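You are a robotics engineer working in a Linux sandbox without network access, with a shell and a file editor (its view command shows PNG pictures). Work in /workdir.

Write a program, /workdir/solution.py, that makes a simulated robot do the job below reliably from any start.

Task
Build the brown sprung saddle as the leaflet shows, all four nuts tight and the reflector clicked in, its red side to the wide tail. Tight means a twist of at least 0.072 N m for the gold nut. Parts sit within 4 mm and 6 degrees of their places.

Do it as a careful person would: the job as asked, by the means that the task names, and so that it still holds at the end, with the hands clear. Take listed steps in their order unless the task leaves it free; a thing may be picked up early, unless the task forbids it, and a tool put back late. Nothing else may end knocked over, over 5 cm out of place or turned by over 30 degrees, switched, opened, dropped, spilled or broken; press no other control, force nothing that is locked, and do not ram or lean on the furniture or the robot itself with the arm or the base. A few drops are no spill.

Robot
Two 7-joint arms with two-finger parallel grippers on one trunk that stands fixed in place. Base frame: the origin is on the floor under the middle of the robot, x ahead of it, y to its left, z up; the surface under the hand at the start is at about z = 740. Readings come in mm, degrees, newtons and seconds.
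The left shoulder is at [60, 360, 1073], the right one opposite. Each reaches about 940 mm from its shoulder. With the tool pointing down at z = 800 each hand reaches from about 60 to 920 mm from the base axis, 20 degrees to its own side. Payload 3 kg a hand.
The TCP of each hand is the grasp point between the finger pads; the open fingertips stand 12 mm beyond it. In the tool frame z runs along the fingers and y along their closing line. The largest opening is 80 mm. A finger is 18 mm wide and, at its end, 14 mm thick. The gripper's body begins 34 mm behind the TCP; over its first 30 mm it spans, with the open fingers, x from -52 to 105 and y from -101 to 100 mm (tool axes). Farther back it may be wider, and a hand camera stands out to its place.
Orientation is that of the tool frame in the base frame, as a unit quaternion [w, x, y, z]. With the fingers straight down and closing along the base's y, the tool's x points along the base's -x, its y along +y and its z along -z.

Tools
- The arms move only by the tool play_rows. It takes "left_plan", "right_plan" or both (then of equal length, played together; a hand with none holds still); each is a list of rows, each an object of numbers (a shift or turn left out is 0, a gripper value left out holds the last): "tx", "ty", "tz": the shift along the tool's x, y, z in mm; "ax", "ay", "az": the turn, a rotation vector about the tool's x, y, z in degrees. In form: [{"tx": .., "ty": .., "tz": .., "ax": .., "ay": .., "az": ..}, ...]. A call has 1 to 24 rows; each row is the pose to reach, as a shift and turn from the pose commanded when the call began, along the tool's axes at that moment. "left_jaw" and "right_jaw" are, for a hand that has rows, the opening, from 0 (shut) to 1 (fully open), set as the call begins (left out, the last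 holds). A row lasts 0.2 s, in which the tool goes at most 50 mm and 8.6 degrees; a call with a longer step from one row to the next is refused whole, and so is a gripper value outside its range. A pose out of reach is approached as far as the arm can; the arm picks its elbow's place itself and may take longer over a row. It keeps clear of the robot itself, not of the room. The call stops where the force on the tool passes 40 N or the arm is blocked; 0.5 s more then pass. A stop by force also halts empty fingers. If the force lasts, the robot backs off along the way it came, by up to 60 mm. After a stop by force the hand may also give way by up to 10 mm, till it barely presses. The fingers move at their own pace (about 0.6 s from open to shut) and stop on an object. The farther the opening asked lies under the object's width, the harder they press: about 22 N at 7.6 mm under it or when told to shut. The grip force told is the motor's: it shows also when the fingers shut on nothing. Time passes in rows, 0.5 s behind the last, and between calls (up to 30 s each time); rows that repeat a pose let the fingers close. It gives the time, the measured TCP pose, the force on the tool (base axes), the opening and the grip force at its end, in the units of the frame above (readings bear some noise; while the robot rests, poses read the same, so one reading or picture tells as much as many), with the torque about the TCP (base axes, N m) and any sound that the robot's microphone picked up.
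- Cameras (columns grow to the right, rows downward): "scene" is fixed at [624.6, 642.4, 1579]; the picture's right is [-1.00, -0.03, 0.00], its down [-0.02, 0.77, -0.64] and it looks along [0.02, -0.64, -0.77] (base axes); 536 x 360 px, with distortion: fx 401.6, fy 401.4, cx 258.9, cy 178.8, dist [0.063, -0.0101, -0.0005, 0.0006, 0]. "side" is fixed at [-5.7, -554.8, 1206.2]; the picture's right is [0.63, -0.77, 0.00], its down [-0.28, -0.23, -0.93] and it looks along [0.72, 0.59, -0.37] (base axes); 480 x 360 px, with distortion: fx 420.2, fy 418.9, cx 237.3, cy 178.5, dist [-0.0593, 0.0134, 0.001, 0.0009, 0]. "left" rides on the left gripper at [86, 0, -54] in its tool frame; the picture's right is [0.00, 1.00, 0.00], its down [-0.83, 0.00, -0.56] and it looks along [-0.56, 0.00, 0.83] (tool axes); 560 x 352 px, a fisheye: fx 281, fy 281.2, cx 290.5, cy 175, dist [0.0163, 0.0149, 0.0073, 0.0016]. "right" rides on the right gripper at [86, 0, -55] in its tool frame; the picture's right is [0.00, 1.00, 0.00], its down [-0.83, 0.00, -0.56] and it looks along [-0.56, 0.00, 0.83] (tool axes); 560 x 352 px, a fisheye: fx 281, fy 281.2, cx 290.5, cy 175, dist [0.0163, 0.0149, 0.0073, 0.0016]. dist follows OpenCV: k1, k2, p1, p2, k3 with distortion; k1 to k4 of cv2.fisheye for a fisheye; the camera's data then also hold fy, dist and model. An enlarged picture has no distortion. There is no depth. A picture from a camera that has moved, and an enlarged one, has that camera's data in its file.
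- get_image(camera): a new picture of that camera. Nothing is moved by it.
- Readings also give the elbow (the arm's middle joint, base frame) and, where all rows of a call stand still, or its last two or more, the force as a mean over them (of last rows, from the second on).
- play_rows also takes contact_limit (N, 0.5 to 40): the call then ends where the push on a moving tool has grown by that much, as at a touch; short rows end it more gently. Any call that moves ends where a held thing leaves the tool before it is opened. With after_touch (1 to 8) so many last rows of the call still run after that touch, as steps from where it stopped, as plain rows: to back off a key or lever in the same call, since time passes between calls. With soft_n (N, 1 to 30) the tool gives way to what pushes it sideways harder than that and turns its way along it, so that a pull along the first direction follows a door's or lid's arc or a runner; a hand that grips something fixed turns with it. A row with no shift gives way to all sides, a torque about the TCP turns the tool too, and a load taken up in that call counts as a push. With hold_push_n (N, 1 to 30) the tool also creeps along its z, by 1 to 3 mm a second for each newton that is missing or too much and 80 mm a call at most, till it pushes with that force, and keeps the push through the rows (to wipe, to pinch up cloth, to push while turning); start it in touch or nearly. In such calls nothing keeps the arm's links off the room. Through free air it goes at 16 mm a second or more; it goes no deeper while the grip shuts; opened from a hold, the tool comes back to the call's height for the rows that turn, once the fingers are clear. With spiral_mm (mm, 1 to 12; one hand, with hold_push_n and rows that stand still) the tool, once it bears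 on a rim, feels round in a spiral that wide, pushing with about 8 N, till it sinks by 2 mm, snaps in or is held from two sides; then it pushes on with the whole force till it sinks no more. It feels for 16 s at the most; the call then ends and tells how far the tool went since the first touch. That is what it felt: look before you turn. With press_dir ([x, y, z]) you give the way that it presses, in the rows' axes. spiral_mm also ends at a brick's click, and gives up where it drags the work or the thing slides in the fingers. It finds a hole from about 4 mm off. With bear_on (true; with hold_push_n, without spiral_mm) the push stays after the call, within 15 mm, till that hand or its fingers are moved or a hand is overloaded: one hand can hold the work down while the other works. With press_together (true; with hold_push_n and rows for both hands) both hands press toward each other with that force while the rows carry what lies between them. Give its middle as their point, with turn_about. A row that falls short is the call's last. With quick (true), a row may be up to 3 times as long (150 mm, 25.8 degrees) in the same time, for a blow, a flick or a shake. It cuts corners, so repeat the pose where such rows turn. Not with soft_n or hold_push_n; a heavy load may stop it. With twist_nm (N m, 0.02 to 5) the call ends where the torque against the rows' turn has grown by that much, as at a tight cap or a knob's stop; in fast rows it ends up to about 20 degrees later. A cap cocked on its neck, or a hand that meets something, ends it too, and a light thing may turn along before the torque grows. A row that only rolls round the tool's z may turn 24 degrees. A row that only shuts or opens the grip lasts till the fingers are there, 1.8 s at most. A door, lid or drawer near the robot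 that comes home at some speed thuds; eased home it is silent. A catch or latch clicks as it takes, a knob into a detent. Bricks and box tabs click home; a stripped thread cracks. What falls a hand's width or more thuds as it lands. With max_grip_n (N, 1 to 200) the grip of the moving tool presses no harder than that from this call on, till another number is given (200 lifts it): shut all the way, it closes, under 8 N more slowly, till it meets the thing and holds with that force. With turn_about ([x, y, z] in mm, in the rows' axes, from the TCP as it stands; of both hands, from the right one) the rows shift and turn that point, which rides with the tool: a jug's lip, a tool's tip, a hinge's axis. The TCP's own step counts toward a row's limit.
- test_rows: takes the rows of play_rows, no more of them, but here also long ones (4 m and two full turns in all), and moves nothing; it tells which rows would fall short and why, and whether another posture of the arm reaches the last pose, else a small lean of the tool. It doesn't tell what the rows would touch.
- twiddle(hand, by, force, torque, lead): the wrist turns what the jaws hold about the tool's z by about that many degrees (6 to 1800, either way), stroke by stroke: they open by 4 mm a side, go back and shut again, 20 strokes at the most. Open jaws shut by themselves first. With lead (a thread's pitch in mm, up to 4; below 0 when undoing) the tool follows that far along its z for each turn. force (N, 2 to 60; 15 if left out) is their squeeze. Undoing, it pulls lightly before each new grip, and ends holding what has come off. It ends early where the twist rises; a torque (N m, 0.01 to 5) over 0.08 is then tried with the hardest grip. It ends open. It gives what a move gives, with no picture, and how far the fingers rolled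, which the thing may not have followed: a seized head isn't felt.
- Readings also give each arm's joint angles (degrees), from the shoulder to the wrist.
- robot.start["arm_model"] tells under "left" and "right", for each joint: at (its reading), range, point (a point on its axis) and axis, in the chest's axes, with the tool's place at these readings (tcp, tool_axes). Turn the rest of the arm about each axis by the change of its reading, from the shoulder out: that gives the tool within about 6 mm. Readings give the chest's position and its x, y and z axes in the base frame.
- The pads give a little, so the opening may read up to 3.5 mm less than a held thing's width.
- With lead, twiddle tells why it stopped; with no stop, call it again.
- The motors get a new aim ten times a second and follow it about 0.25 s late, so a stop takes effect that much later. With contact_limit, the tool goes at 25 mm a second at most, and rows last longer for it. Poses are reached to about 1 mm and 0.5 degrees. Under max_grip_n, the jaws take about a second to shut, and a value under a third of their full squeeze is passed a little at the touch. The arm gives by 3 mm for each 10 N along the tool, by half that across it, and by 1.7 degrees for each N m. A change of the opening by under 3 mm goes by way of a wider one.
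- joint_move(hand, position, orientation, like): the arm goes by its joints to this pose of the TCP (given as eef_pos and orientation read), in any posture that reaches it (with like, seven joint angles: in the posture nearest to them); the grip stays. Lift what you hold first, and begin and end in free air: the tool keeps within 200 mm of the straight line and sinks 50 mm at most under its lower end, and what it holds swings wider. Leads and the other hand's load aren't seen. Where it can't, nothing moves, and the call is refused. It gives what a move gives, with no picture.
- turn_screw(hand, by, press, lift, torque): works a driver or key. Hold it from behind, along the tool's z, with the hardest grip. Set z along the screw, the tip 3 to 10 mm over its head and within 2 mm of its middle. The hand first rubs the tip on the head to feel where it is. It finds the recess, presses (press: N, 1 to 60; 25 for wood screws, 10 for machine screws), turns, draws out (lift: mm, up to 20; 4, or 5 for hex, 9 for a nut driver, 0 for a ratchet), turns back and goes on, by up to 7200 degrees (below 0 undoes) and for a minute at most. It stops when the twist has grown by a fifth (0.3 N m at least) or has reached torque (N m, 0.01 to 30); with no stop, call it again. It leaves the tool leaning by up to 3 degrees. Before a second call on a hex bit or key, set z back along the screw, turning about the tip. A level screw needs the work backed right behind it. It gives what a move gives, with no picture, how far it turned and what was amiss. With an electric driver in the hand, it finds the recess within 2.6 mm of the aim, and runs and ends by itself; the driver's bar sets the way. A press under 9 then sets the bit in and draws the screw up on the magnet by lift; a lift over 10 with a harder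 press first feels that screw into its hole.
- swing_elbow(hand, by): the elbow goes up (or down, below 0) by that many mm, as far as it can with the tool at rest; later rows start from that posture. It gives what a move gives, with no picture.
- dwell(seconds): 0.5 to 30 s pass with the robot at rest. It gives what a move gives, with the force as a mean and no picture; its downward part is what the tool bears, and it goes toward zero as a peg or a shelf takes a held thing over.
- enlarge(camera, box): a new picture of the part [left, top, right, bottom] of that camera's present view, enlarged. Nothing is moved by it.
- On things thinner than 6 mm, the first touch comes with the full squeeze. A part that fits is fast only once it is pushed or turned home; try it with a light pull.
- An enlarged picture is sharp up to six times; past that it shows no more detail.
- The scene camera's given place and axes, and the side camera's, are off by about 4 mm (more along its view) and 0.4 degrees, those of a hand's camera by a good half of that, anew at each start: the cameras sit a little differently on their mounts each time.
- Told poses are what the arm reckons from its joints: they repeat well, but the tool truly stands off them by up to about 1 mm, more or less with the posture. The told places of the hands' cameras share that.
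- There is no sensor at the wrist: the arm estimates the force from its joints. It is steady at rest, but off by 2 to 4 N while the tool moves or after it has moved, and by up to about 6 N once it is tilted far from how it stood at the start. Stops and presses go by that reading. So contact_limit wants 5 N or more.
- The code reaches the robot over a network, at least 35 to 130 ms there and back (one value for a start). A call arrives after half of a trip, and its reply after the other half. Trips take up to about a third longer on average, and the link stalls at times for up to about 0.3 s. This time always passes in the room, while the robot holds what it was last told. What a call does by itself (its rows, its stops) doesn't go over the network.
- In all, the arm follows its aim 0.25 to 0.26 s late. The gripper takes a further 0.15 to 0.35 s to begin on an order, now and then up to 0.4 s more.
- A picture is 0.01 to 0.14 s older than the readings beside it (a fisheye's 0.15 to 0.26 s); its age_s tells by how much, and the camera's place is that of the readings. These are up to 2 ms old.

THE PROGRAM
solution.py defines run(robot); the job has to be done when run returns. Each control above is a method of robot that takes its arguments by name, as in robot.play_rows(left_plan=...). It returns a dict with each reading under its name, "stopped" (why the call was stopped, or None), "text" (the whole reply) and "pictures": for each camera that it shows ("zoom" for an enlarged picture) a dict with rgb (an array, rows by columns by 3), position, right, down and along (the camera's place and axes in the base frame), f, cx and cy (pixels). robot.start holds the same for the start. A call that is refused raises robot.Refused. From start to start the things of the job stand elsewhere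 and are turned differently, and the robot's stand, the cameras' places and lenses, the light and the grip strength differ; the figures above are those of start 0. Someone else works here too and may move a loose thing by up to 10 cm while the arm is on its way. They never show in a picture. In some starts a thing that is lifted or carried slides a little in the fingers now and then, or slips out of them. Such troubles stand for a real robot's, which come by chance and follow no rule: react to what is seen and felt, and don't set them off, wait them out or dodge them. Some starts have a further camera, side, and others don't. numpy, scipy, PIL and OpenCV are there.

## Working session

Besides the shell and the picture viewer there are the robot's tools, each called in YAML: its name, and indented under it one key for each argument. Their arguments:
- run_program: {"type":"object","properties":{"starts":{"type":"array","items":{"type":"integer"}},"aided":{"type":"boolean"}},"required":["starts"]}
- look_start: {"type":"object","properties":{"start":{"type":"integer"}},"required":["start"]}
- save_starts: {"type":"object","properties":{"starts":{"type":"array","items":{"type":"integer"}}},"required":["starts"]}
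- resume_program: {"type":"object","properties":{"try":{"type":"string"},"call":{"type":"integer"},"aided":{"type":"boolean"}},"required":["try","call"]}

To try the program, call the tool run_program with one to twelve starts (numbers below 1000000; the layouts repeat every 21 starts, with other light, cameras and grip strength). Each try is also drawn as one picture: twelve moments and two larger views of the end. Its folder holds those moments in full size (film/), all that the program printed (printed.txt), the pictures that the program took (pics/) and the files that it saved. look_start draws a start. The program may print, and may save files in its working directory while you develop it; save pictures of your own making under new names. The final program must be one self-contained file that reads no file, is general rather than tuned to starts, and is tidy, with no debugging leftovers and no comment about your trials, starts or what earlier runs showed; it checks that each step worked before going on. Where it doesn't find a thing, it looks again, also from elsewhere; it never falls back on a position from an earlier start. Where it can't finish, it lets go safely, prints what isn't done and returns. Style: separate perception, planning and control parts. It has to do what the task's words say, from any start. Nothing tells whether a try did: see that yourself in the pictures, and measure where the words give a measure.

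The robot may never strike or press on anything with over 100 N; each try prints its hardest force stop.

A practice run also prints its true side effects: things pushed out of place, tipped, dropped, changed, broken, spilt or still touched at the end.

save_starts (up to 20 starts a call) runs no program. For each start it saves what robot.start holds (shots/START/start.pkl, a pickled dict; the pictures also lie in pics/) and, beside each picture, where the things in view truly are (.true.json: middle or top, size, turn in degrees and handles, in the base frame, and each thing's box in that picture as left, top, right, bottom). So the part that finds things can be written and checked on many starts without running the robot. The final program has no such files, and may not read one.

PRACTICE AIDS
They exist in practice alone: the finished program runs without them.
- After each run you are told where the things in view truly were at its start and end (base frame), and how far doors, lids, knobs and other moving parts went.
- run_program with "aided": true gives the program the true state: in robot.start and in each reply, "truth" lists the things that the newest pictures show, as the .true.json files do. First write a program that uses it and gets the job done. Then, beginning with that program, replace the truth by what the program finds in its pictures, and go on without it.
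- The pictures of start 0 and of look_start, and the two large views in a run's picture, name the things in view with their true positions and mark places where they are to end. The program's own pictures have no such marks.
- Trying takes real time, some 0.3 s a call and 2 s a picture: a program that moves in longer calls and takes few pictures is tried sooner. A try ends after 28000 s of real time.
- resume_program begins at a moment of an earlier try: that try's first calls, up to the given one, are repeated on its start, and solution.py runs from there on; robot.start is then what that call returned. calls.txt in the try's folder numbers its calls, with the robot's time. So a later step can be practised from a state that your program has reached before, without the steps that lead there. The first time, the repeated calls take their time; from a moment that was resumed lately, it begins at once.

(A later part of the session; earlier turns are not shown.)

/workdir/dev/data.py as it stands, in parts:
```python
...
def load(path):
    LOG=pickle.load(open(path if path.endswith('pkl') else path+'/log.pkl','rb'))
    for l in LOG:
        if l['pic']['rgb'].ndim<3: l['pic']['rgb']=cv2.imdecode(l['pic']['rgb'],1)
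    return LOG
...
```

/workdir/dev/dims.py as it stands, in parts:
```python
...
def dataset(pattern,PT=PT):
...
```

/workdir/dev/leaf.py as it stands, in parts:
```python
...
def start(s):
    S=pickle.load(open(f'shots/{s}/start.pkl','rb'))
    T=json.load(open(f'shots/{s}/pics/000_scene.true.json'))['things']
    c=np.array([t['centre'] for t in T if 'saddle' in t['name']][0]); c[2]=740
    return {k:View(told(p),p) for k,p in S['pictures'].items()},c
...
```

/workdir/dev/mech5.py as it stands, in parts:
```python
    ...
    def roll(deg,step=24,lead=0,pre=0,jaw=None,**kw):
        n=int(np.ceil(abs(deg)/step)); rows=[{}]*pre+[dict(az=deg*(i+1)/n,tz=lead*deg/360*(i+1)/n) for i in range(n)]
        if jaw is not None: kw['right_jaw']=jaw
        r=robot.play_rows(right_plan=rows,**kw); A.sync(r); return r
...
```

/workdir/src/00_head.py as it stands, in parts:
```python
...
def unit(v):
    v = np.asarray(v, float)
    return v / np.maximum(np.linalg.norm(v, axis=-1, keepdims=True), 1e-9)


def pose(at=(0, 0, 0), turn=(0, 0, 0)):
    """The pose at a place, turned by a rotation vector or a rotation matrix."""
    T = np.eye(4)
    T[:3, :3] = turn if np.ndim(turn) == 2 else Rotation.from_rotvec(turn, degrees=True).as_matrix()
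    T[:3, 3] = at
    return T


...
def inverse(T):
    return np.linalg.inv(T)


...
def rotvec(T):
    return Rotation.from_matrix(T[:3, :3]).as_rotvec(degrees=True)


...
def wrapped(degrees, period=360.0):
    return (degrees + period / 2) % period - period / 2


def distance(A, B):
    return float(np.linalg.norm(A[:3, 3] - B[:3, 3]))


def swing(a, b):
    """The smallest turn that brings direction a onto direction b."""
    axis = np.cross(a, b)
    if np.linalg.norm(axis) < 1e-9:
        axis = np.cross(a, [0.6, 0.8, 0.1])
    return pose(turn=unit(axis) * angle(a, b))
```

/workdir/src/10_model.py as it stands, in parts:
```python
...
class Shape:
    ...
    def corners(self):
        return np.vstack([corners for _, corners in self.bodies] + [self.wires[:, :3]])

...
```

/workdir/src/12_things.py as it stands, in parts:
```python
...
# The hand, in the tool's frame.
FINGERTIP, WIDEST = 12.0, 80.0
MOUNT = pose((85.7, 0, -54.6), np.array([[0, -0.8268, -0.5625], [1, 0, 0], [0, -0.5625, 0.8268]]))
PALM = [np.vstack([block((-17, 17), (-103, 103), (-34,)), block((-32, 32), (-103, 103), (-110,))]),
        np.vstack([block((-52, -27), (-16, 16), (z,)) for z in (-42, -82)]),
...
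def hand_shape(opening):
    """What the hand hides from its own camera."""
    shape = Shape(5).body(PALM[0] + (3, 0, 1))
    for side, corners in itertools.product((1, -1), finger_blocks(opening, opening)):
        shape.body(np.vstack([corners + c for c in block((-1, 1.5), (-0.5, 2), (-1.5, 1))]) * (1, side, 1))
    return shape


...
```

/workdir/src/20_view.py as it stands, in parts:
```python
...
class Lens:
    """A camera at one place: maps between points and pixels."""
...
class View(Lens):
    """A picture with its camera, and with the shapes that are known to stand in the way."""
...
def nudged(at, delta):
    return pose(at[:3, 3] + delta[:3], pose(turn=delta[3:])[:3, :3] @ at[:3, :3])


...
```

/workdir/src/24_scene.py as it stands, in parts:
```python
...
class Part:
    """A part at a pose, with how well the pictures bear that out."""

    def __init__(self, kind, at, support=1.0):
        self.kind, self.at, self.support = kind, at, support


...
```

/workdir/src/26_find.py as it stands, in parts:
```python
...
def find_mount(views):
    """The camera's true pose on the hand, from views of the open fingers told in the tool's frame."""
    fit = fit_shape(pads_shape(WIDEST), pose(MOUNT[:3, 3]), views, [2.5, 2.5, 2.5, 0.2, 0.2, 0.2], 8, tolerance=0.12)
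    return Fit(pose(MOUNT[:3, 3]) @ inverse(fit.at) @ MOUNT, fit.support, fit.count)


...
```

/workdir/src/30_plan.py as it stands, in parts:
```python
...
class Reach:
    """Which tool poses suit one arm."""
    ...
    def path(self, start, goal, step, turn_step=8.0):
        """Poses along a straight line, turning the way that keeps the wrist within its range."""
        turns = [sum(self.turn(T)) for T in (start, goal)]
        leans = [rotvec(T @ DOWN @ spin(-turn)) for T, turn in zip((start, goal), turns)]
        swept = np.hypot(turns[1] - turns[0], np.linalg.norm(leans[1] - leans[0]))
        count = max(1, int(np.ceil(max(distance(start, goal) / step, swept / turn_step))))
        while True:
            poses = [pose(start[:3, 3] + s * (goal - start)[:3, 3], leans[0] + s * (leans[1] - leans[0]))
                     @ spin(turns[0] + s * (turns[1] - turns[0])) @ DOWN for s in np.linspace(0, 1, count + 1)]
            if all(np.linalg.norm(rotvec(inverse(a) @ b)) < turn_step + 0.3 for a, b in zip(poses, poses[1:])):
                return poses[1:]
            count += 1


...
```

View /workdir/start0/pics/000_scene.png

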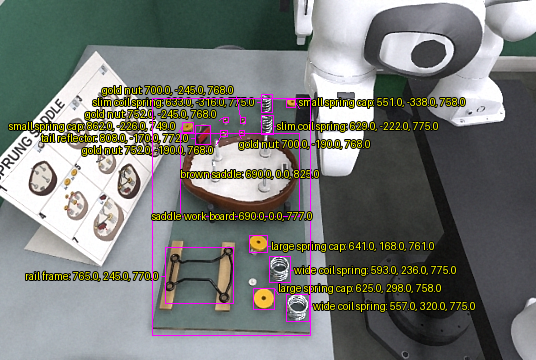

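```bash
cd /workdir; ls runs; python3 - <<'E'
import pickle,numpy as np
S=pickle.load(open('shots/3/start.pkl','rb'))
for k,v in S.items():
    if k=='pictures':
        for c,p in v.items(): print(c,{a:(b if a!='rgb' else b.shape) for a,b in p.items()})
    else: print(k,repr(v)[:900])
E
head -c 2500 runs/013_start5/printed.txt; echo; head -20 runs/013_start5/calls.txt
```

```text
002_start0
003_start0
004_start5
005_start5
006_start5
007_start1
007_start15
007_start2
008_start5
009_start5
010_start5
011_start5
012_start5
013_start5
014_start5
stopped None
text 'time: 0.0\nleft_eef_pos: [527.6, 99.8, 1062.8]\nleft_orientation: [-0.001, -0.002, 1.0, 0.0]\nleft_contact_force: [0.0, 0.0, 0.0]\nleft_torque: [0.0, 0.0, 0.0]\nleft_gripper_width: 80.0\nleft_grip_force: 0.0\nleft_joint angles: [22.1, -1.6, 7.0, 121.7, 0.3, 60.0, 29.0]\nleft_elbow: [124.1, 322.9, 1391.1]\nright_eef_pos: [508.6, -311.7, 1113.2]\nright_orientation: [0.001, 0.0, 1.0, 0.001]\nright_contact_force: [0.0, 0.0, 0.0]\nright_torque: [0.0, 0.0, 0.0]\nright_gripper_width: 80.0\nright_grip_force: 0.1\nright_joint angles: [1.4, -18.6, 4.3, 132.2, 1.6, 66.3, 4.9]\nright_elbow: [37.2, -354.0, 1399.1]\nchest position: [0.1, 0.1, 1073.0]\nchest axes: [[1.0, 0.0004, 0.0], [-0.0004, 1.0, 0.0], [0.0, 0.0, 1.0]]'
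time 0.0
left_eef_pos [527.6, 99.8, 1062.8]
left_orientation [-0.001, -0.002, 1.0, 0.0]
left_contact_force [0.0, 0.0, 0.0]
left_torque [0.0, 0.0, 0.0]
left_gripper_width 80.0
left_grip_force 0.0
left_joint angles [22.1, -1.6, 7.0, 121.7, 0.3, 60.0, 29.0]
left_elbow [124.1, 322.9, 1391.1]
right_eef_pos [508.6, -311.7, 1113.2]
right_orientation [0.001, 0.0, 1.0, 0.001]
right_contact_force [0.0, 0.0, 0.0]
right_torque [0.0, 0.0, 0.0]
right_gripper_width 80.0
right_grip_force 0.1
right_joint angles [1.4, -18.6, 4.3, 132.2, 1.6, 66.3, 4.9]
right_elbow [37.2, -354.0, 1399.1]
chest position [0.1, 0.1, 1073.0]
chest axes [[1.0, 0.0004, 0.0], [-0.0004, 1.0, 0.0], [0.0, 0.0, 1.0]]
scene {'position': array([ 799.1, -716.1, 1550.1]), 'right': array([0.9316, 0.3635, 0.    ]), 'down': array([ 0.2698, -0.6914, -0.6702]), 'along': array([-0.2436,  0.6243, -0.7422]), 'f': 372.8, 'cx': 258.9, 'cy': 178.8, 'fy': 372.6, 'dist': array([ 0.063 , -0.0101, -0.0005,  0.0006,  0.    ]), 'model': 'radial', 'age_s': 0.1, 'rgb': (360, 536, 3)}
right {'position': array([ 423. , -312.4, 1168. ]), 'right': array([5.e-04, 1.e+00, 9.e-04]), 'down': array([ 0.8267, -0.001 ,  0.5627]), 'along': array([ 5.627e-01,  4.000e-04, -8.268e-01]), 'f': 281.0, 'cx': 290.5, 'cy': 175.0, 'fy': 281.2, 'dist': array([0.0163, 0.0149, 0.0073, 0.0016]), 'model': 'fisheye', 'age_s': 0.216, 'rgb': (352, 560, 3)}
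left {'position': array([ 441.6,   99.6, 1117.3]), 'right': array([-0.0027,  1.    , -0.0012]), 'down': array([0.8283, 0.003 , 0.5603]), 'along': array([ 5.603e-01,  5.000e-04, -8.283e-01]), 'f': 281.0, 'cx': 290.5, 'cy': 175.0, 'fy': 281.2, 'dist': array([0.0163, 0.0149, 0.0073, 0.0016]), 'model': 'fisheye', 'age_s': 0.194, 'rgb': (352, 560, 3)}
side {'position': array([ 205.1, -821.6, 1197.5]), 'right': array([ 0.8651, -0.5015,  0.    ]), 'down': array([-0.1876, -0.3235, -0.9274]), 'along': array([ 0.4652,  0.8024, -0.374 ]), 'f': 458.6, 'cx': 237.3, 'cy': 178.5, 'fy': 457.1, 'dist': array([-0.0593,  0.0134,  0.001 ,  0.0009,  0.    ]), 'model': 'radial', 'age_s': 0.038, 'rgb': (360, 480, 3)}
arm_model {'left': {'at': [22.08, -1.59, 6.96, 121.68, 0.27, 59.97, 29.04], 'range': [[-164.0, 164.0], [-99.0, 99.0], [-164.0, 164.0], [6.0, 174.0], [-164.0, 164.0], [-33.0, 179.0], [-209.0, 119.0]], 'point': [[60.0, 360.0, 0.0], [60.0, 360.0, 0.0], [51.9, 363.3, 315.9], [124.0, 323.3, 318.2], [450.8, 142.3, 196.9], [450.8, 142.3, 196.9], [527.7, 99.7, 89.8]], 'axis': [[0.0, 0.0, -1.0], [0.3759, 0.9267, 0.0], [0.0257, -0.0104, -0.9996], [0.4854, 0.8743, 0.0034], [-0.7571, 0.4185, 0.5016], [0.4834, 0.8754, -0.0007], [0.0015, 0.0, 1.0]], 'slides': [False, False, False, False, False, False, False], 'tcp': [527.5, 99.7, -10.2], 'tool_axes': [[-1.0, -0.0023, 0.0015], [-0.0023, 1.0, 0.0], [-0.0015, 0.0, -1.0]]}, 'right': {'at': [1.4, -18.57, 4.28, 132.18, 1.58, 66.28, 4.88], 'range': [[-164.0, 164.0], [-99.0, 99.0], [-164.0, 164.0], [6.0, 174.0], [-164.0, 164.0], [-33.0, 179.0], [-209.0, 119.0]], 'point
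back 12.7 [0.05, 0.11, 0.08] [([599.0, 16.0, 893.0], -77.0), ([541.0, 49.0, 825.0], -90.0)]
0 8.0 [-0.01, -0.02, 0.09] 12.0 [([599.0, 16.0, 893.0], -82.0), ([541.0, 49.0, 825.0], -90.0)] []
1 3.1 [0.1, -0.05, 0.13] 12.0  []
2 -2.3 [-0.04, -0.09, 0.12] 12.0 [([599.0, 16.0, 893.0], -92.0), ([541.0, 49.0, 825.0], -90.0)] []
3 -7.2 [-0.03, 0.04, 0.1] 12.0  []
4 -11.9 [-0.08, 0.02, 0.15] 12.0 [([599.0, 16.0, 893.0], -102.0), ([541.0, 49.0, 825.0], -90.0)] []
5 -17.1 [-0.24, 0.1, 0.18] 12.0  []
6 -22.3 [-0.12, -0.01, 0.21] 12.0 [([599.0, 16.0, 893.0], -112.0), ([541.0, 49.0, 825.0], -90.0)] []
7 -27.1 [0.01, -0.03, 0.15] 12.0  []
8 -32.2 [-0.06, -0.04, 0.16] 12.0 [([599.0, 16.0, 893.0], -122.0), ([541.0, 49.0, 825.0], -90.0)] []
9 -36.8 [0.06, -0.09, 0.19] 12.0  []
10 -41.9 [-0.02, 0.16, 0.22] 12.0 [([599.0, 16.0, 893.0], -132.0), ([541.0, 49.0, 825.0], -90.0)] []
11 -46.9 [-0.02, 0.03, 0.2] 12.0  []
12 -52.0 [-0.02, 0.08, 0.23] 12.0 [([599.0, 16.0, 893.0], -141.0), ([541.0, 49.0, 825.0], -90.0)] []
13 -57.0 [0.06, 0.09, 0.23] 12.0  []
14 -61.7 [-0.18, 0.13, 0.22] 12.0 [([599.0, 16.0, 893.0], -150.0), ([541.0, 49.0, 825.0], -90.0)] []
[([599.0, 16.0, 893.0], -150.0), ([541.0, 49.0, 825.0], -90.0)]
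down t 420.9 [410.3, -129.9, 783.8] F [0.5, 0.3, 2.9] T [-0.11, -0.04, 0.1] w 80.1 g 0.1 []
grip t 422.9 [410.2, -129.9, 783.9] F [0.2, -0.6, 1.4] T [0.15, 0.12, 0.14] w 55.4 g 38.2 []
saddle [541.0, 49.0, 825.0] -90.0 0
[([599.0, 16.0, 893.0], -150.0), ([434.0, 49.0, 863.0], -89.0), ([541.0, 49.0, 825.0], -90.0)]
press10 t 433.1 [433.0, 48.7, 870.5] F [-1.9, 1.6, 0.5] T [0.06, 0.09, 0.04] w 55.4 g 38.4 ['stopped in row 4 (right hand): the force on the tool changed']
[([599.0, 16.0, 893.0], -150.0), ([433.0, 49.0, 859.0], -90.0), ([541.0, 49.0, 825.0], -90.0)]
press18 t 435.0 [433.0, 48.9, 862.0] F [-2.7, 0.7, 3.9] T [-0.07, 0.06, 0.0] w 55.4 g 38.0 ['heard: snap', 'stopped in row 7 (right hand): the force on the tool changed']
[([599.0, 16.0, 893.0], -150.0), ([433.0, 49.0, 850.0], -90.0), ([541.0, 49.0, 825.0], -90.0)]
press28 t 436.7 [433.0, 48.7, 862.0] F [-3.8, -0.4, 1.4] T [-0.03, -0.04, 0.17] w 55.4 g 38.2 ['stopped in row 6 (right hand): the force on the tool changed']
[([599.0, 16.0, 893.0], -150.0), ([433.0, 49.0, 850.0], -89.0), ([541.0, 49.0, 825.0], -90.0)]
pull t 438.4 [433.7, 48.5, 864.3] F [-2.7, 0.9, -0.6] T [-0.08, 0.12, 0.11] w 55.4 g 37.8 ['heard: pop']
[([599.0, 16.0, 893.0], -150.0), ([434.0, 49.0, 853.0], -90.0), ([541.0, 49.0, 825.0], -90.0)]
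[(
1 1.8 s play_rows
2 4.7 s play_rows
3 6.0 s play_rows
4 7.1 s play_rows
5 9.1 s play_rows
6 10.2 s play_rows
7 11.3 s play_rows
8 14.3 s play_rows
9 14.3 s get_image
10 15.4 s play_rows
11 17.2 s play_rows
12 19.1 s play_rows
13 20.1 s play_rows
14 20.1 s get_image
15 22.8 s play_rows
16 24.7 s play_rows
17 25.8 s play_rows
18 27.8 s play_rows
19 28.9 s play_rows
20 30.0 s play_rows
```

```bash
cd /workdir; head -c 6000 runs/014_start5/printed.txt; echo; tail -c 3000 runs/013_start5/printed.txt
```

```text
0.03 nut 29.0 tool -0.8 -> -6.0 Tz 0.08 0.11 w 12.3 stopped in row 3 (right hand): the torque grew by the amount [([598.0, 16.0, 893.0], 23.0), ([541.0, 49.0, 825.0], -90.0)] []
0.05 nut 23.0 tool -6.9 -> -67.2 Tz 0.12 0.03 w 12.3  [([599.0, 16.0, 893.0], -37.0), ([541.0, 49.0, 825.0], -90.0)] []
0.08 nut -37.0 tool -6.4 -> -31.4 Tz 0.08 0.03 w 12.0 stopped in row 6 (right hand): the torque grew by the amount [([599.0, 16.0, 893.0], -61.0), ([541.0, 49.0, 825.0], -90.0)] []
0.05 nut -61.0 tool -30.9 -> -31.6 Tz 0.06 0.09 w 12.0 stopped in row 2 (right hand): the torque grew by the amount [([599.0, 16.0, 893.0], -62.0), ([541.0, 49.0, 825.0], -90.0)] []
0.08 nut -62.0 tool -32.0 -> -91.9 Tz 0.14 0.09 w 12.0  [([599.0, 16.0, 893.0], -122.0), ([541.0, 49.0, 825.0], -90.0)] []
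0.08 nut -122.0 tool -32.0 -> -32.6 Tz 0.03 0.13 w 12.0 stopped in row 2 (right hand): the torque grew by the amount [([598.0, 15.0, 893.0], -122.0), ([540.0, 49.0, 825.0], -90.0)] []
0.1 nut -122.0 tool -32.2 -> -34.1 Tz 0.13 0.0 w 12.0 stopped in row 2 (right hand): the torque grew by the amount [([598.0, 15.0, 893.0], -124.0), ([540.0, 49.0, 825.0], -90.0)] []
0.1 nut -124.0 tool -34.1 -> -34.3 Tz 0.11 0.04 w 12.0 stopped in row 2 (right hand): the torque grew by the amount [([598.0, 15.0, 893.0], -124.0), ([540.0, 49.0, 825.0], -90.0)] []
0.12 nut -124.0 tool -33.8 -> -35.5 Tz 0.09 0.1 w 12.0 stopped in row 2 (right hand): the torque grew by the amount [([598.0, 15.0, 893.0], -126.0), ([540.0, 49.0, 825.0], -90.0)] []
0.14 nut -126.0 tool -36.1 -> -40.7 Tz 0.02 0.11 w 12.0 stopped in row 3 (right hand): the torque grew by the amount [([598.0, 15.0, 893.0], -130.0), ([540.0, 49.0, 825.0], -90.0)] []
0.16 nut -130.0 tool -39.8 -> -41.7 Tz -0.03 0.14 w 12.0 stopped in row 2 (right hand): the torque grew by the amount [([598.0, 15.0, 893.0], -132.0), ([540.0, 49.0, 825.0], -90.0)] []
0.2 nut -132.0 tool -41.7 -> -70.7 Tz 0.11 0.13 w 12.0 stopped in row 7 (right hand): the torque grew by the amount [([598.0, 15.0, 893.0], -160.0), ([540.0, 49.0, 825.0], -90.0)] []
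0.25 nut -160.0 tool -10.0 -> -16.8 Tz 0.17 -0.01 w 12.0 stopped in row 3 (right hand): the torque grew by the amount [([598.0, 15.0, 893.0], -166.0), ([540.0, 48.0, 825.0], -90.0)] []
0.3 nut -166.0 tool -16.2 -> -20.9 Tz 0.05 0.09 w 12.0 stopped in row 3 (right hand): the torque grew by the amount [([598.0, 15.0, 893.0], -171.0), ([541.0, 48.0, 825.0], -91.0)] []
0.4 nut -171.0 tool -20.9 -> -27.8 Tz -0.03 -0.05 w 12.0 stopped in row 3 (right hand): the torque grew by the amount [([598.0, 15.0, 893.0], -177.0), ([541.0, 48.0, 825.0], -91.0)] []
0.5 nut -177.0 tool -26.9 -> -33.9 Tz -0.01 0.06 w 12.0 stopped in row 3 (right hand): the torque grew by the amount [([598.0, 15.0, 893.0], 178.0), ([541.0, 48.0, 825.0], -91.0)] []
0.7 nut 178.0 tool -32.0 -> -92.4 Tz 0.04 -0.05 w 12.3  [([598.0, 14.0, 893.0], 175.0), ([541.0, 48.0, 825.0], -91.0)] []

41.0), ([541.0, 49.0, 825.0], -90.0)] []
13 -57.0 [0.06, 0.09, 0.23] 12.0  []
14 -61.7 [-0.18, 0.13, 0.22] 12.0 [([599.0, 16.0, 893.0], -150.0), ([541.0, 49.0, 825.0], -90.0)] []
[([599.0, 16.0, 893.0], -150.0), ([541.0, 49.0, 825.0], -90.0)]
down t 420.9 [410.3, -129.9, 783.8] F [0.5, 0.3, 2.9] T [-0.11, -0.04, 0.1] w 80.1 g 0.1 []
grip t 422.9 [410.2, -129.9, 783.9] F [0.2, -0.6, 1.4] T [0.15, 0.12, 0.14] w 55.4 g 38.2 []
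saddle [541.0, 49.0, 825.0] -90.0 0
[([599.0, 16.0, 893.0], -150.0), ([434.0, 49.0, 863.0], -89.0), ([541.0, 49.0, 825.0], -90.0)]
press10 t 433.1 [433.0, 48.7, 870.5] F [-1.9, 1.6, 0.5] T [0.06, 0.09, 0.04] w 55.4 g 38.4 ['stopped in row 4 (right hand): the force on the tool changed']
[([599.0, 16.0, 893.0], -150.0), ([433.0, 49.0, 859.0], -90.0), ([541.0, 49.0, 825.0], -90.0)]
press18 t 435.0 [433.0, 48.9, 862.0] F [-2.7, 0.7, 3.9] T [-0.07, 0.06, 0.0] w 55.4 g 38.0 ['heard: snap', 'stopped in row 7 (right hand): the force on the tool changed']
[([599.0, 16.0, 893.0], -150.0), ([433.0, 49.0, 850.0], -90.0), ([541.0, 49.0, 825.0], -90.0)]
press28 t 436.7 [433.0, 48.7, 862.0] F [-3.8, -0.4, 1.4] T [-0.03, -0.04, 0.17] w 55.4 g 38.2 ['stopped in row 6 (right hand): the force on the tool changed']
[([599.0, 16.0, 893.0], -150.0), ([433.0, 49.0, 850.0], -89.0), ([541.0, 49.0, 825.0], -90.0)]
pull t 438.4 [433.7, 48.5, 864.3] F [-2.7, 0.9, -0.6] T [-0.08, 0.12, 0.11] w 55.4 g 37.8 ['heard: pop']
[([599.0, 16.0, 893.0], -150.0), ([434.0, 49.0, 853.0], -90.0), ([541.0, 49.0, 825.0], -90.0)]
[([599.0, 16.0, 893.0], -150.0), ([433.0, 49.0, 851.0], -91.0), ([541.0, 49.0, 825.0], -90.0)]
down t 448.0 [601.9, -139.7, 778.2] F [0.3, 0.8, 0.7] T [-0.01, 0.07, 0.04] w 28.0 g 0.0 []
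grip t 449.9 [601.7, -139.6, 778.3] F [1.1, -0.1, 1.1] T [-0.06, 0.12, 0.03] w 12.0 g 38.3 []
saddle [541.0, 49.0, 825.0] -90.0 0
touch t 458.1 [480.7, -6.0, 910.6] F [1.3, 1.6, 1.9] T [-0.13, 0.1, 0.08] w 12.0 g 37.9 ['stopped in row 5 (right hand): the force on the tool changed']
stroke 460.2 462.6 [0.05, 0.11, 0.09] 12.0 22.1 [481.3  -5.9 910.8] 20.3 [([599.0, 16.0, 893.0], -151.0), ([481.0, -6.0, 900.0], 111.0), ([433.0, 50.0, 851.0], -91.0), ([541.0, 49.0, 825.0], -90.0)]
stroke 464.8 467.3 [-0.03, 0.23, 0.14] 12.0 22.1 [481.1  -5.  910. ] 20.4 [([598.0, 16.0, 893.0], -151.0), ([480.0, -5.0, 900.0], -10.0), ([433.0, 50.0, 851.0], -91.0), ([540.0, 49.0, 825.0], -91.0)]
stroke 469.7 472.7 [-0.04, 0.25, -0.08] 12.0 22.1 [482.   -5.9 909.6] 20.2 [([598.0, 16.0, 893.0], -151.0), ([479.0, -5.0, 899.0], -131.0), ([432.0, 51.0, 851.0], -91.0), ([540.0, 49.0, 825.0], -91.0)]
stroke 474.7 477.2 [-0.1, 0.17, 0.06] 12.0 22.1 [480.7  -5.6 909.3] 20.5 [([597.0, 16.0, 893.0], -151.0), ([479.0, -5.0, 899.0], 109.0), ([432.0, 50.0, 851.0], -91.0), ([540.0, 49.0, 825.0], -91.0)]
stroke 479.4 482.4 [-0.13, 0.25, 0.06] 12.0 22.1 [481.2  -5.3 909. ] 20.1 [([597.0, 16.0, 893.0], -151.0), ([478.0, -5.0, 898.0], -11.0), ([431.0, 51.0, 851.0], -91.0), ([539.0, 49.0, 825.0], -91.0)]
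```

```bash
cd /workdir; cat dev/dims.py | head -30; cat dev/data.py; python3 - <<'E'
import sys; sys.path.insert(0,'dev')
from dims import *
D=dataset('runs/007_start1')
for l in D[:14]: print(l['tag'],l['box'],l['pic']['rgb'].shape,round(l['pic']['f']),l['pic']['cx'],l['pic']['cy'])
import json
for s in (0,1,15):
    for t in json.load(open(f'shots/{s}/pics/000_scene.true.json'))['things']: print({k:v for k,v in t.items() if k not in('box',)})
    print()
E
```

```text
import sys; sys.path.insert(0,'dev')
from fing import *
from scipy.spatial import cKDTree
from scipy.optimize import least_squares
PT=PTS+[2.5,0,-4.0]
_c={}
def dataset(pattern,PT=PT):
    out=[]
    for f in sorted(glob.glob(pattern)):
        LOG=load(f+'/log.pkl'); mounts={}
        for h in ('left','right'):
            r,_=cal([l['pic'] for l in LOG if l['tag'] in ('fingerL','fingerR','fingers') and l['hand']==h],80,PT)
            F=r.at@pose(-M[:3,3]); mounts[h]=inverse(F)@M; print(f,h,mounts[h][:3,3]-M[:3,3],rotvec(F))
            assert r.support>.7,(f,h,r.support)
        for l in LOG:
            l['tool']=told(l['pic'])@inverse(M); l['view']=View(l['tool']@mounts[l['hand']],l['pic']); l['run']=f
        out+=LOG
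    return out
def groups(D,name):
    G={}
    for l in D:
        if l['tag'].startswith(name): G.setdefault((l['run'],l['tag'][:-2]),[]).append(l)
    out=[]
    for k,ls in G.items():
        c=[t for l in ls for t in (l['truth'] or []) if t['name']==k[1].split('#')[0] and np.linalg.norm(np.array(t['centre'])-ls[0]['aim'])<3]
        if c: out.append((ls,c[0]))
    return out
def fit_dims(build,p0,cases,rounds=3,tol=.3,free=6):
    p=np.array(p0,float); ats=[a for _,a in cases]
    for _ in range(rounds):
import pickle, cv2, glob
def load(path):
    LOG=pickle.load(open(path if path.endswith('pkl') else path+'/log.pkl','rb'))
    for l in LOG:
        if l['pic']['rgb'].ndim<3: l['pic']['rgb']=cv2.imdecode(l['pic']['rgb'],1)
    return LOG
def bgr(l): return l['pic']['rgb'][:,:,::-1].copy()
runs/007_start1 left [ 0.81 -0.9  -3.88] [-0.07  0.11  0.01]
runs/007_start1 right [-0.32 -1.4   2.47] [ 0.05  0.08 -0.09]
surveyA None (352, 560, 3) 281 290.5 175.0
surveyAz [130, 0, 450, 270] (560, 560, 3) 382 280.9 358.0
fingers [140, 220, 440, 352] (560, 560, 3) 413 280.9 81.3
surveyB None (352, 560, 3) 281 290.5 175.0
surveyBz [130, 0, 450, 270] (560, 560, 3) 382 280.9 358.0
shut [235, 230, 345, 340] (560, 560, 3) 1193 282.2 -236.2
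fingerL [140, 230, 250, 340] (560, 560, 3) 1052 708.2 -209.7
fingerR [330, 230, 440, 340] (560, 560, 3) 1053 -144.5 -210.1
surveyC None (352, 560, 3) 281 290.5 175.0
saddle0 [79, 35, 346, 302] (560, 560, 3) 444 455.5 295.8
saddle1 [236, 36, 501, 301] (560, 560, 3) 449 103.2 296.0
saddle2 [110, 4, 397, 290] (560, 560, 3) 429 365.1 345.1
surveyD None (352, 560, 3) 281 290.5 175.0
wide coil spring#1#0 [163, 81, 279, 197] (560, 560, 3) 1209 609.5 453.7
{'name': 'wide coil spring', 'centre': [593.0, 236.0, 775.0], 'size': [43.0, 43.0, 46.0], 'yaw': -177.0, 'tilt': 0, 'foot_top_z': [752.0, 798.0]}
{'name': 'large spring cap', 'centre': [641.0, 168.0, 761.0], 'size': [43.0, 41.0, 12.0], 'yaw': -73.0, 'tilt': 15, 'foot_top_z': [748.0, 774.0]}
{'name': 'wide coil spring', 'centre': [557.0, 320.0, 775.0], 'size': [43.0, 43.0, 46.0], 'yaw': -168.0, 'tilt': 0, 'foot_top_z': [752.0, 798.0]}
{'name': 'large spring cap', 'centre': [625.0, 298.0, 758.0], 'size': [43.0, 41.0, 12.0], 'yaw': 167.0, 'tilt': 0, 'foot_top_z': [752.0, 764.0]}
{'name': 'slim coil spring', 'centre': [633.0, -316.0, 775.0], 'size': [34.0, 34.0, 46.0], 'yaw': 6.0, 'tilt': 0, 'foot_top_z': [752.0, 798.0]}
{'name': 'small spring cap', 'centre': [862.0, -226.0, 749.0], 'size': [34.0, 33.0, 12.0], 'yaw': -54.0, 'tilt': 20, 'foot_top_z': [735.0, 762.0]}
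{'name': 'slim coil spring', 'centre': [629.0, -222.0, 775.0], 'size': [34.0, 34.0, 46.0], 'yaw': 28.0, 'tilt': 0, 'foot_top_z': [752.0, 798.0]}
{'name': 'small spring cap', 'centre': [551.0, -338.0, 758.0], 'size': [34.0, 33.0, 12.0], 'yaw': 81.0, 'tilt': 0, 'foot_top_z': [752.0, 764.0]}
{'name': 'rail frame', 'centre': [765.0, 245.0, 770.0], 'size': [133.0, 145.0, 22.0], 'yaw': -90.0, 'tilt': 0, 'foot_top_z': [759.0, 781.0]}
{'name': 'gold nut', 'centre': [700.0, -190.0, 768.0], 'size': [17.0, 17.0, 8.0], 'yaw': -90.0, 'tilt': 0, 'foot_top_z': [764.0, 772.0]}
{'name': 'gold nut', 'centre': [700.0, -245.0, 768.0], 'size': [17.0, 17.0, 8.0], 'yaw': -73.0, 'tilt': 0, 'foot_top_z': [764.0, 772.0]}
{'name': 'gold nut', 'centre': [752.0, -190.0, 768.0], 'size': [17.0, 17.0, 8.0], 'yaw': -56.0, 'tilt': 0, 'foot_top_z': [764.0, 772.0]}
{'name': 'gold nut', 'centre': [752.0, -245.0, 768.0], 'size': [17.0, 17.0, 8.0], 'yaw': -39.0, 'tilt': 0, 'foot_top_z': [764.0, 772.0]}
{'name': 'tail reflector', 'centre': [808.0, -170.0, 772.0], 'size': [56.0, 11.0, 40.0], 'yaw': -119.0, 'tilt': 0, 'foot_top_z': [752.0, 792.0]}
{'name': 'brown saddle', 'centre': [690.0, 0.0, 825.0], 'size': [229.0, 286.0, 145.0], 'yaw': -90.0, 'tilt': 0, 'foot_top_z': [752.0, 897.0]}
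{'name': 'saddle work board', 'centre': [690.0, 0.0, 777.0], 'size': [720.0, 320.0, 74.0], 'yaw': -90.0, 'tilt': 0, 'foot_top_z': [740.0, 814.0]}

{'name': 'wide coil spring', 'centre': [501.0, 110.0, 775.0], 'size': [43.0, 43.0, 46.0], 'yaw': -124.0, 'tilt': 0, 'foot_top_z': [752.0, 798.0]}
{'name': 'large spring cap', 'centre': [600.0, 85.0, 764.0], 'size': [43.0, 41.0, 12.0], 'yaw': -90.0, 'tilt': 0, 'foot_top_z': [758.0, 770.0]}
{'name': 'wide coil spring', 'centre': [528.0, 240.0, 775.0], 'size': [43.0, 43.0, 46.0], 'yaw': -173.0, 'tilt': 0, 'foot_top_z': [752.0, 798.0]}
{'name': 'large spring cap', 'centre': [586.0, 246.0, 758.0], 'size': [43.0, 41.0, 12.0], 'yaw': -178.0, 'tilt': 0, 'foot_top_z': [752.0, 764.0]}
{'name': 'slim coil spring', 'centre': [577.0, -413.0, 775.0], 'size': [34.0, 34.0, 46.0], 'yaw': 37.0, 'tilt': 0, 'foot_top_z': [752.0, 798.0]}
{'name': 'small spring cap', 'centre': [473.0, -392.0, 753.0], 'size': [34.0, 33.0, 12.0], 'yaw': 57.0, 'tilt': 49, 'foot_top_z': [732.0, 775.0]}
{'name': 'slim coil spring', 'centre': [652.0, -445.0, 775.0], 'size': [34.0, 34.0, 46.0], 'yaw': -134.0, 'tilt': 0, 'foot_top_z': [752.0, 798.0]}
{'name': 'small spring cap', 'centre': [717.0, -437.0, 758.0], 'size': [34.0, 33.0, 12.0], 'yaw': 111.0, 'tilt': 0, 'foot_top_z': [752.0, 764.0]}
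{'name': 'rail frame', 'centre': [715.0, 145.0, 770.0], 'size': [133.0, 145.0, 22.0], 'yaw': -90.0, 'tilt': 0, 'foot_top_z': [759.0, 781.0]}
{'name': 'gold nut', 'centre': [650.0, -290.0, 768.0], 'size': [17.0, 17.0, 8.0], 'yaw': -90.0, 'tilt': 0, 'foot_top_z': [764.0, 772.0]}
{'name': 'gold nut', 'centre': [650.0, -345.0, 768.0], 'size': [17.0, 17.0, 8.0], 'yaw': -73.0, 'tilt': 0, 'foot_top_z': [764.0, 772.0]}
{'name': 'gold nut', 'centre': [702.0, -290.0, 768.0], 'size': [17.0, 17.0, 8.0], 'yaw': -56.0, 'tilt': 0, 'foot_top_z': [764.0, 772.0]}
{'name': 'gold nut', 'centre': [702.0, -345.0, 768.0], 'size': [17.0, 17.0, 8.0], 'yaw': -39.0, 'tilt': 0, 'foot_top_z': [764.0, 772.0]}
{'name': 'tail reflector', 'centre': [843.0, -394.0, 745.0], 'size': [56.0, 11.0, 40.0], 'yaw': -103.0, 'tilt': 90, 'foot_top_z': [740.0, 751.0]}
{'name': 'brown saddle', 'centre': [640.0, -100.0, 825.0], 'size': [229.0, 286.0, 145.0], 'yaw': -90.0, 'tilt': 0, 'foot_top_z': [752.0, 897.0]}

{'name': 'wide coil spring', 'centre': [544.0, 173.0, 775.0], 'size': [43.0, 43.0, 46.0], 'yaw': 85.0, 'tilt': 0, 'foot_top_z': [752.0, 798.0]}
{'name': 'large spring cap', 'centre': [519.0, 337.0, 752.0], 'size': [43.0, 41.0, 12.0], 'yaw': -120.0, 'tilt': 33, 'foot_top_z': [731.0, 773.0]}
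{'name': 'wide coil spring', 'centre': [615.0, 328.0, 775.0], 'size': [43.0, 43.0, 46.0], 'yaw': -43.0, 'tilt': 0, 'foot_top_z': [752.0, 798.0]}
{'name': 'large spring cap', 'centre': [639.0, 212.0, 758.0], 'size': [43.0, 41.0, 12.0], 'yaw': -47.0, 'tilt': 0, 'foot_top_z': [752.0, 764.0]}
{'name': 'slim coil spring', 'centre': [867.0, -102.0, 763.0], 'size': [34.0, 34.0, 46.0], 'yaw': 83.0, 'tilt': 0, 'foot_top_z': [740.0, 786.0]}
{'name': 'small spring cap', 'centre': [814.0, -190.0, 762.0], 'size': [34.0, 33.0, 12.0], 'yaw': 178.0, 'tilt': 35, 'foot_top_z': [748.0, 777.0]}
{'name': 'slim coil spring', 'centre': [894.0, -281.0, 757.0], 'size': [34.0, 34.0, 46.0], 'yaw': -83.0, 'tilt': 90, 'foot_top_z': [736.0, 777.0]}
{'name': 'small spring cap', 'centre': [566.0, -216.0, 758.0], 'size': [34.0, 33.0, 12.0], 'yaw': 87.0, 'tilt': 0, 'foot_top_z': [752.0, 764.0]}
{'name': 'rail frame', 'centre': [765.0, 245.0, 770.0], 'size': [133.0, 145.0, 22.0], 'yaw': -90.0, 'tilt': 0, 'foot_top_z': [759.0, 781.0]}
{'name': 'gold nut', 'centre': [700.0, -190.0, 768.0], 'size': [17.0, 17.0, 8.0], 'yaw': -90.0, 'tilt': 0, 'foot_top_z': [764.0, 772.0]}
{'name': 'gold nut', 'centre': [700.0, -245.0, 768.0], 'size': [17.0, 17.0, 8.0], 'yaw': -73.0, 'tilt': 0, 'foot_top_z': [764.0, 772.0]}
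{'name': 'gold nut', 'centre': [752.0, -190.0, 768.0], 'size': [17.0, 17.0, 8.0], 'yaw': -56.0, 'tilt': 0, 'foot_top_z': [764.0, 772.0]}
{'name': 'gold nut', 'centre': [752.0, -245.0, 768.0], 'size': [17.0, 17.0, 8.0], 'yaw': -39.0, 'tilt': 0, 'foot_top_z': [764.0, 772.0]}
{'name': 'tail reflector', 'centre': [618.0, -333.0, 772.0], 'size': [56.0, 11.0, 40.0], 'yaw': -111.0, 'tilt': 0, 'foot_top_z': [752.0, 792.0]}
{'name': 'brown saddle', 'centre': [690.0, 0.0, 825.0], 'size': [229.0, 286.0, 145.0], 'yaw': -90.0, 'tilt': 0, 'foot_top_z': [752.0, 897.0]}
{'name': 'saddle work board', 'centre': [690.0, 0.0, 777.0], 'size': [720.0, 320.0, 74.0], 'yaw': -90.0, 'tilt': 0, 'foot_top_z': [740.0, 814.0]}
```

```bash
cd /workdir; cat > src/40_arm.py <<'E'


# ======================================================================================================================
# Control
# ======================================================================================================================

class Trouble(Exception):
    """A step has not gone as planned."""


def told(picture):
    """The camera's pose as the picture's data give it."""
    return pose(picture["position"], rotvec(np.c_[picture["right"], picture["down"], picture["along"]]))


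def rows_for(start, poses):
    """The poses as rows of shifts and turns from the start."""
    rows, last = [], np.zeros(3)
    for step in inverse(start) @ np.array(poses):
        turn = rotvec(step)
        last = turn - 360 * unit(turn) if turn @ last < -90 ** 2 else turn
        rows.append(dict(zip(("tx", "ty", "tz", "ax", "ay", "az"), np.round(np.r_[step[:3, 3], last], 3).tolist())))
    return rows


class Arm:
    """One arm with its gripper and its camera. Its aim is the pose that it was last sent to; at is where it reads to be."""

    def __init__(self, robot, name):
        self.robot, self.name = robot, name
        self.reach = Reach(np.add(robot.start["chest position"], robot.start["arm_model"][name]["point"][0]))
        self.camera = robot.start["pictures"][name]
        self.mount, self.held, self.parked = MOUNT, None, False
        self.aim = told(self.camera) @ inverse(MOUNT)
        self._bias = robot.start[f"{name}_eef_pos"] - self.aim[:3, 3]
        self._read(robot.start)

    def _read(self, reply):
        turn = Rotation.from_quat(np.roll(reply[f"{self.name}_orientation"], -1)).as_matrix()
        self.at = pose(reply[f"{self.name}_eef_pos"] - self._bias, turn)
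        self.width, self.heard = reply[f"{self.name}_gripper_width"], reply["text"].partition("heard:")[2].split("\n")[0]

    def play(self, poses, opening=None, **limits):
        """Takes the tool through the poses, a row each; tells whether it came to the last one."""
        jaw = {} if opening is None else {f"{self.name}_jaw": float(min(opening / WIDEST, 1))}
        for first in range(0, len(poses), 24):
            some, width = poses[first:first + 24], self.width
            reply = self.robot.play_rows(**{f"{self.name}_plan": rows_for(self.aim, some)}, **jaw, **limits)
            self._read(reply)
            came = not reply["stopped"] and distance(self.at, some[-1]) < 6 and twist_between(self.at, some[-1]) < 3
            self.aim = some[-1] if came else self.at
            if self.held and (self.width < width - 4 or self.width < 3):
                raise Slip(self)
            if not came:
                return False
        return True

    def follow(self, corners, opening=None, rest=0):
        """Goes briskly from corner to corner, and stays at the last for some rows."""
        poses = []
        for start, goal in zip([self.aim] + corners, corners):
            poses += self.reach.path(start, goal, 45) + [goal]
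        return self.play(poses + corners[-1:] * rest, opening)

    def ease(self, goal, force=12):
        """Goes slowly to the goal, unless it touches something."""
        return self.play(self.reach.path(self.aim, goal, 5), contact_limit=force)

    def set_jaws(self, opening):
        self.play([self.aim], opening)

    def screw(self, axis, by, step, lead=0.0, opening=None, **limits):
        """Turns the tool clockwise about the z of the axis frame, sinking by the lead for each turn; tells how far it got."""
        start, angles = self.aim, np.linspace(0, by, int(np.ceil(abs(by) / step)) + 1)
        poses = [axis @ pose((0, 0, -lead * a / 360), (0, 0, -a)) @ inverse(axis) @ start for a in angles]
        if self.play(poses, opening, **limits):
            return by
        return by / 2 + wrapped(-rotvec(self.at @ inverse(start)) @ axis[:3, 2] - by / 2)

    def look(self, points=None, box=None):
        """An enlarged view of some points, or of a box in the camera's picture."""
        size = np.array(self.camera["rgb"].shape[1::-1])
        if box is None:
            pixels = Lens(self.aim @ self.mount, self.camera).pixels(points)
            box = [pixels.min(0), pixels.max(0)]
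        low, high = np.reshape(box, (2, 2))
        box = np.r_[np.clip(low, 0, size - 40), np.clip(np.maximum(high, low + 40), 40, size)]
        reply = self.robot.enlarge(camera=self.name, box=np.rint(box).astype(int).tolist())
        picture = reply["pictures"]["zoom"]
        tool = told(picture) @ inverse(MOUNT)
        off = tool @ inverse(self.aim)
        share = 0.6 if distance(tool, self.aim) < 1.2 else 1.0
        self.aim = nudged(self.aim, share * np.r_[(tool - self.aim)[:3, 3], rotvec(off)])
        held = [(self.held.kind.bulk, tool @ self.held.at)] if self.held else []
        return View(tool @ self.mount, picture, [(hand_shape(round(self.width)), tool)] + held)

    def own(self, view):
        """One of this arm's views, told in the tool's frame."""
        return View(self.mount, view.picture, [(view.screens[0][0], pose())])

    def calibrate(self):
        """Finds how the camera sits on the hand; tells whether the open fingers showed clearly."""
        fit = find_mount([View(MOUNT, self.look(box=FINGERS_BOX).picture)])
        if fit.support > 0.7:
            self.mount = fit.at
        return fit.support > 0.7


class Slip(Trouble):
    """A part has left the fingers."""

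    def __init__(self, arm):
        super().__init__("it has slipped out of the fingers")
        self.part, arm.held = Part(arm.held.kind, arm.at @ arm.held.at, 0.0), None
E
python3 - <<'E'
import re
p='/workdir/src/00_head.py'; s=open(p).read()
s=s.replace('''def swing(a, b):''','''def twist_between(A, B):
    return float(np.linalg.norm(rotvec(inverse(A) @ B)))


def swing(a, b):''')
open(p,'w').write(s)
p='/workdir/src/30_plan.py'; s=open(p).read()
s=s.replace("np.linalg.norm(rotvec(inverse(a) @ b)) < turn_step + 0.3","twist_between(a, b) < turn_step + 0.3")
open(p,'w').write(s)
p='/workdir/src/12_things.py'; s=open(p).read()
s=s.replace('''FINGERTIP, WIDEST = 12.0, 80.0
''','''FINGERTIP, WIDEST = 12.0, 80.0
FINGERS_BOX, SURVEY_BOX = (140, 220, 440, 352), (100, 0, 480, 270)  # parts of the hand camera's picture
''')
open(p,'w').write(s)
E
```

```text
(no output)
```

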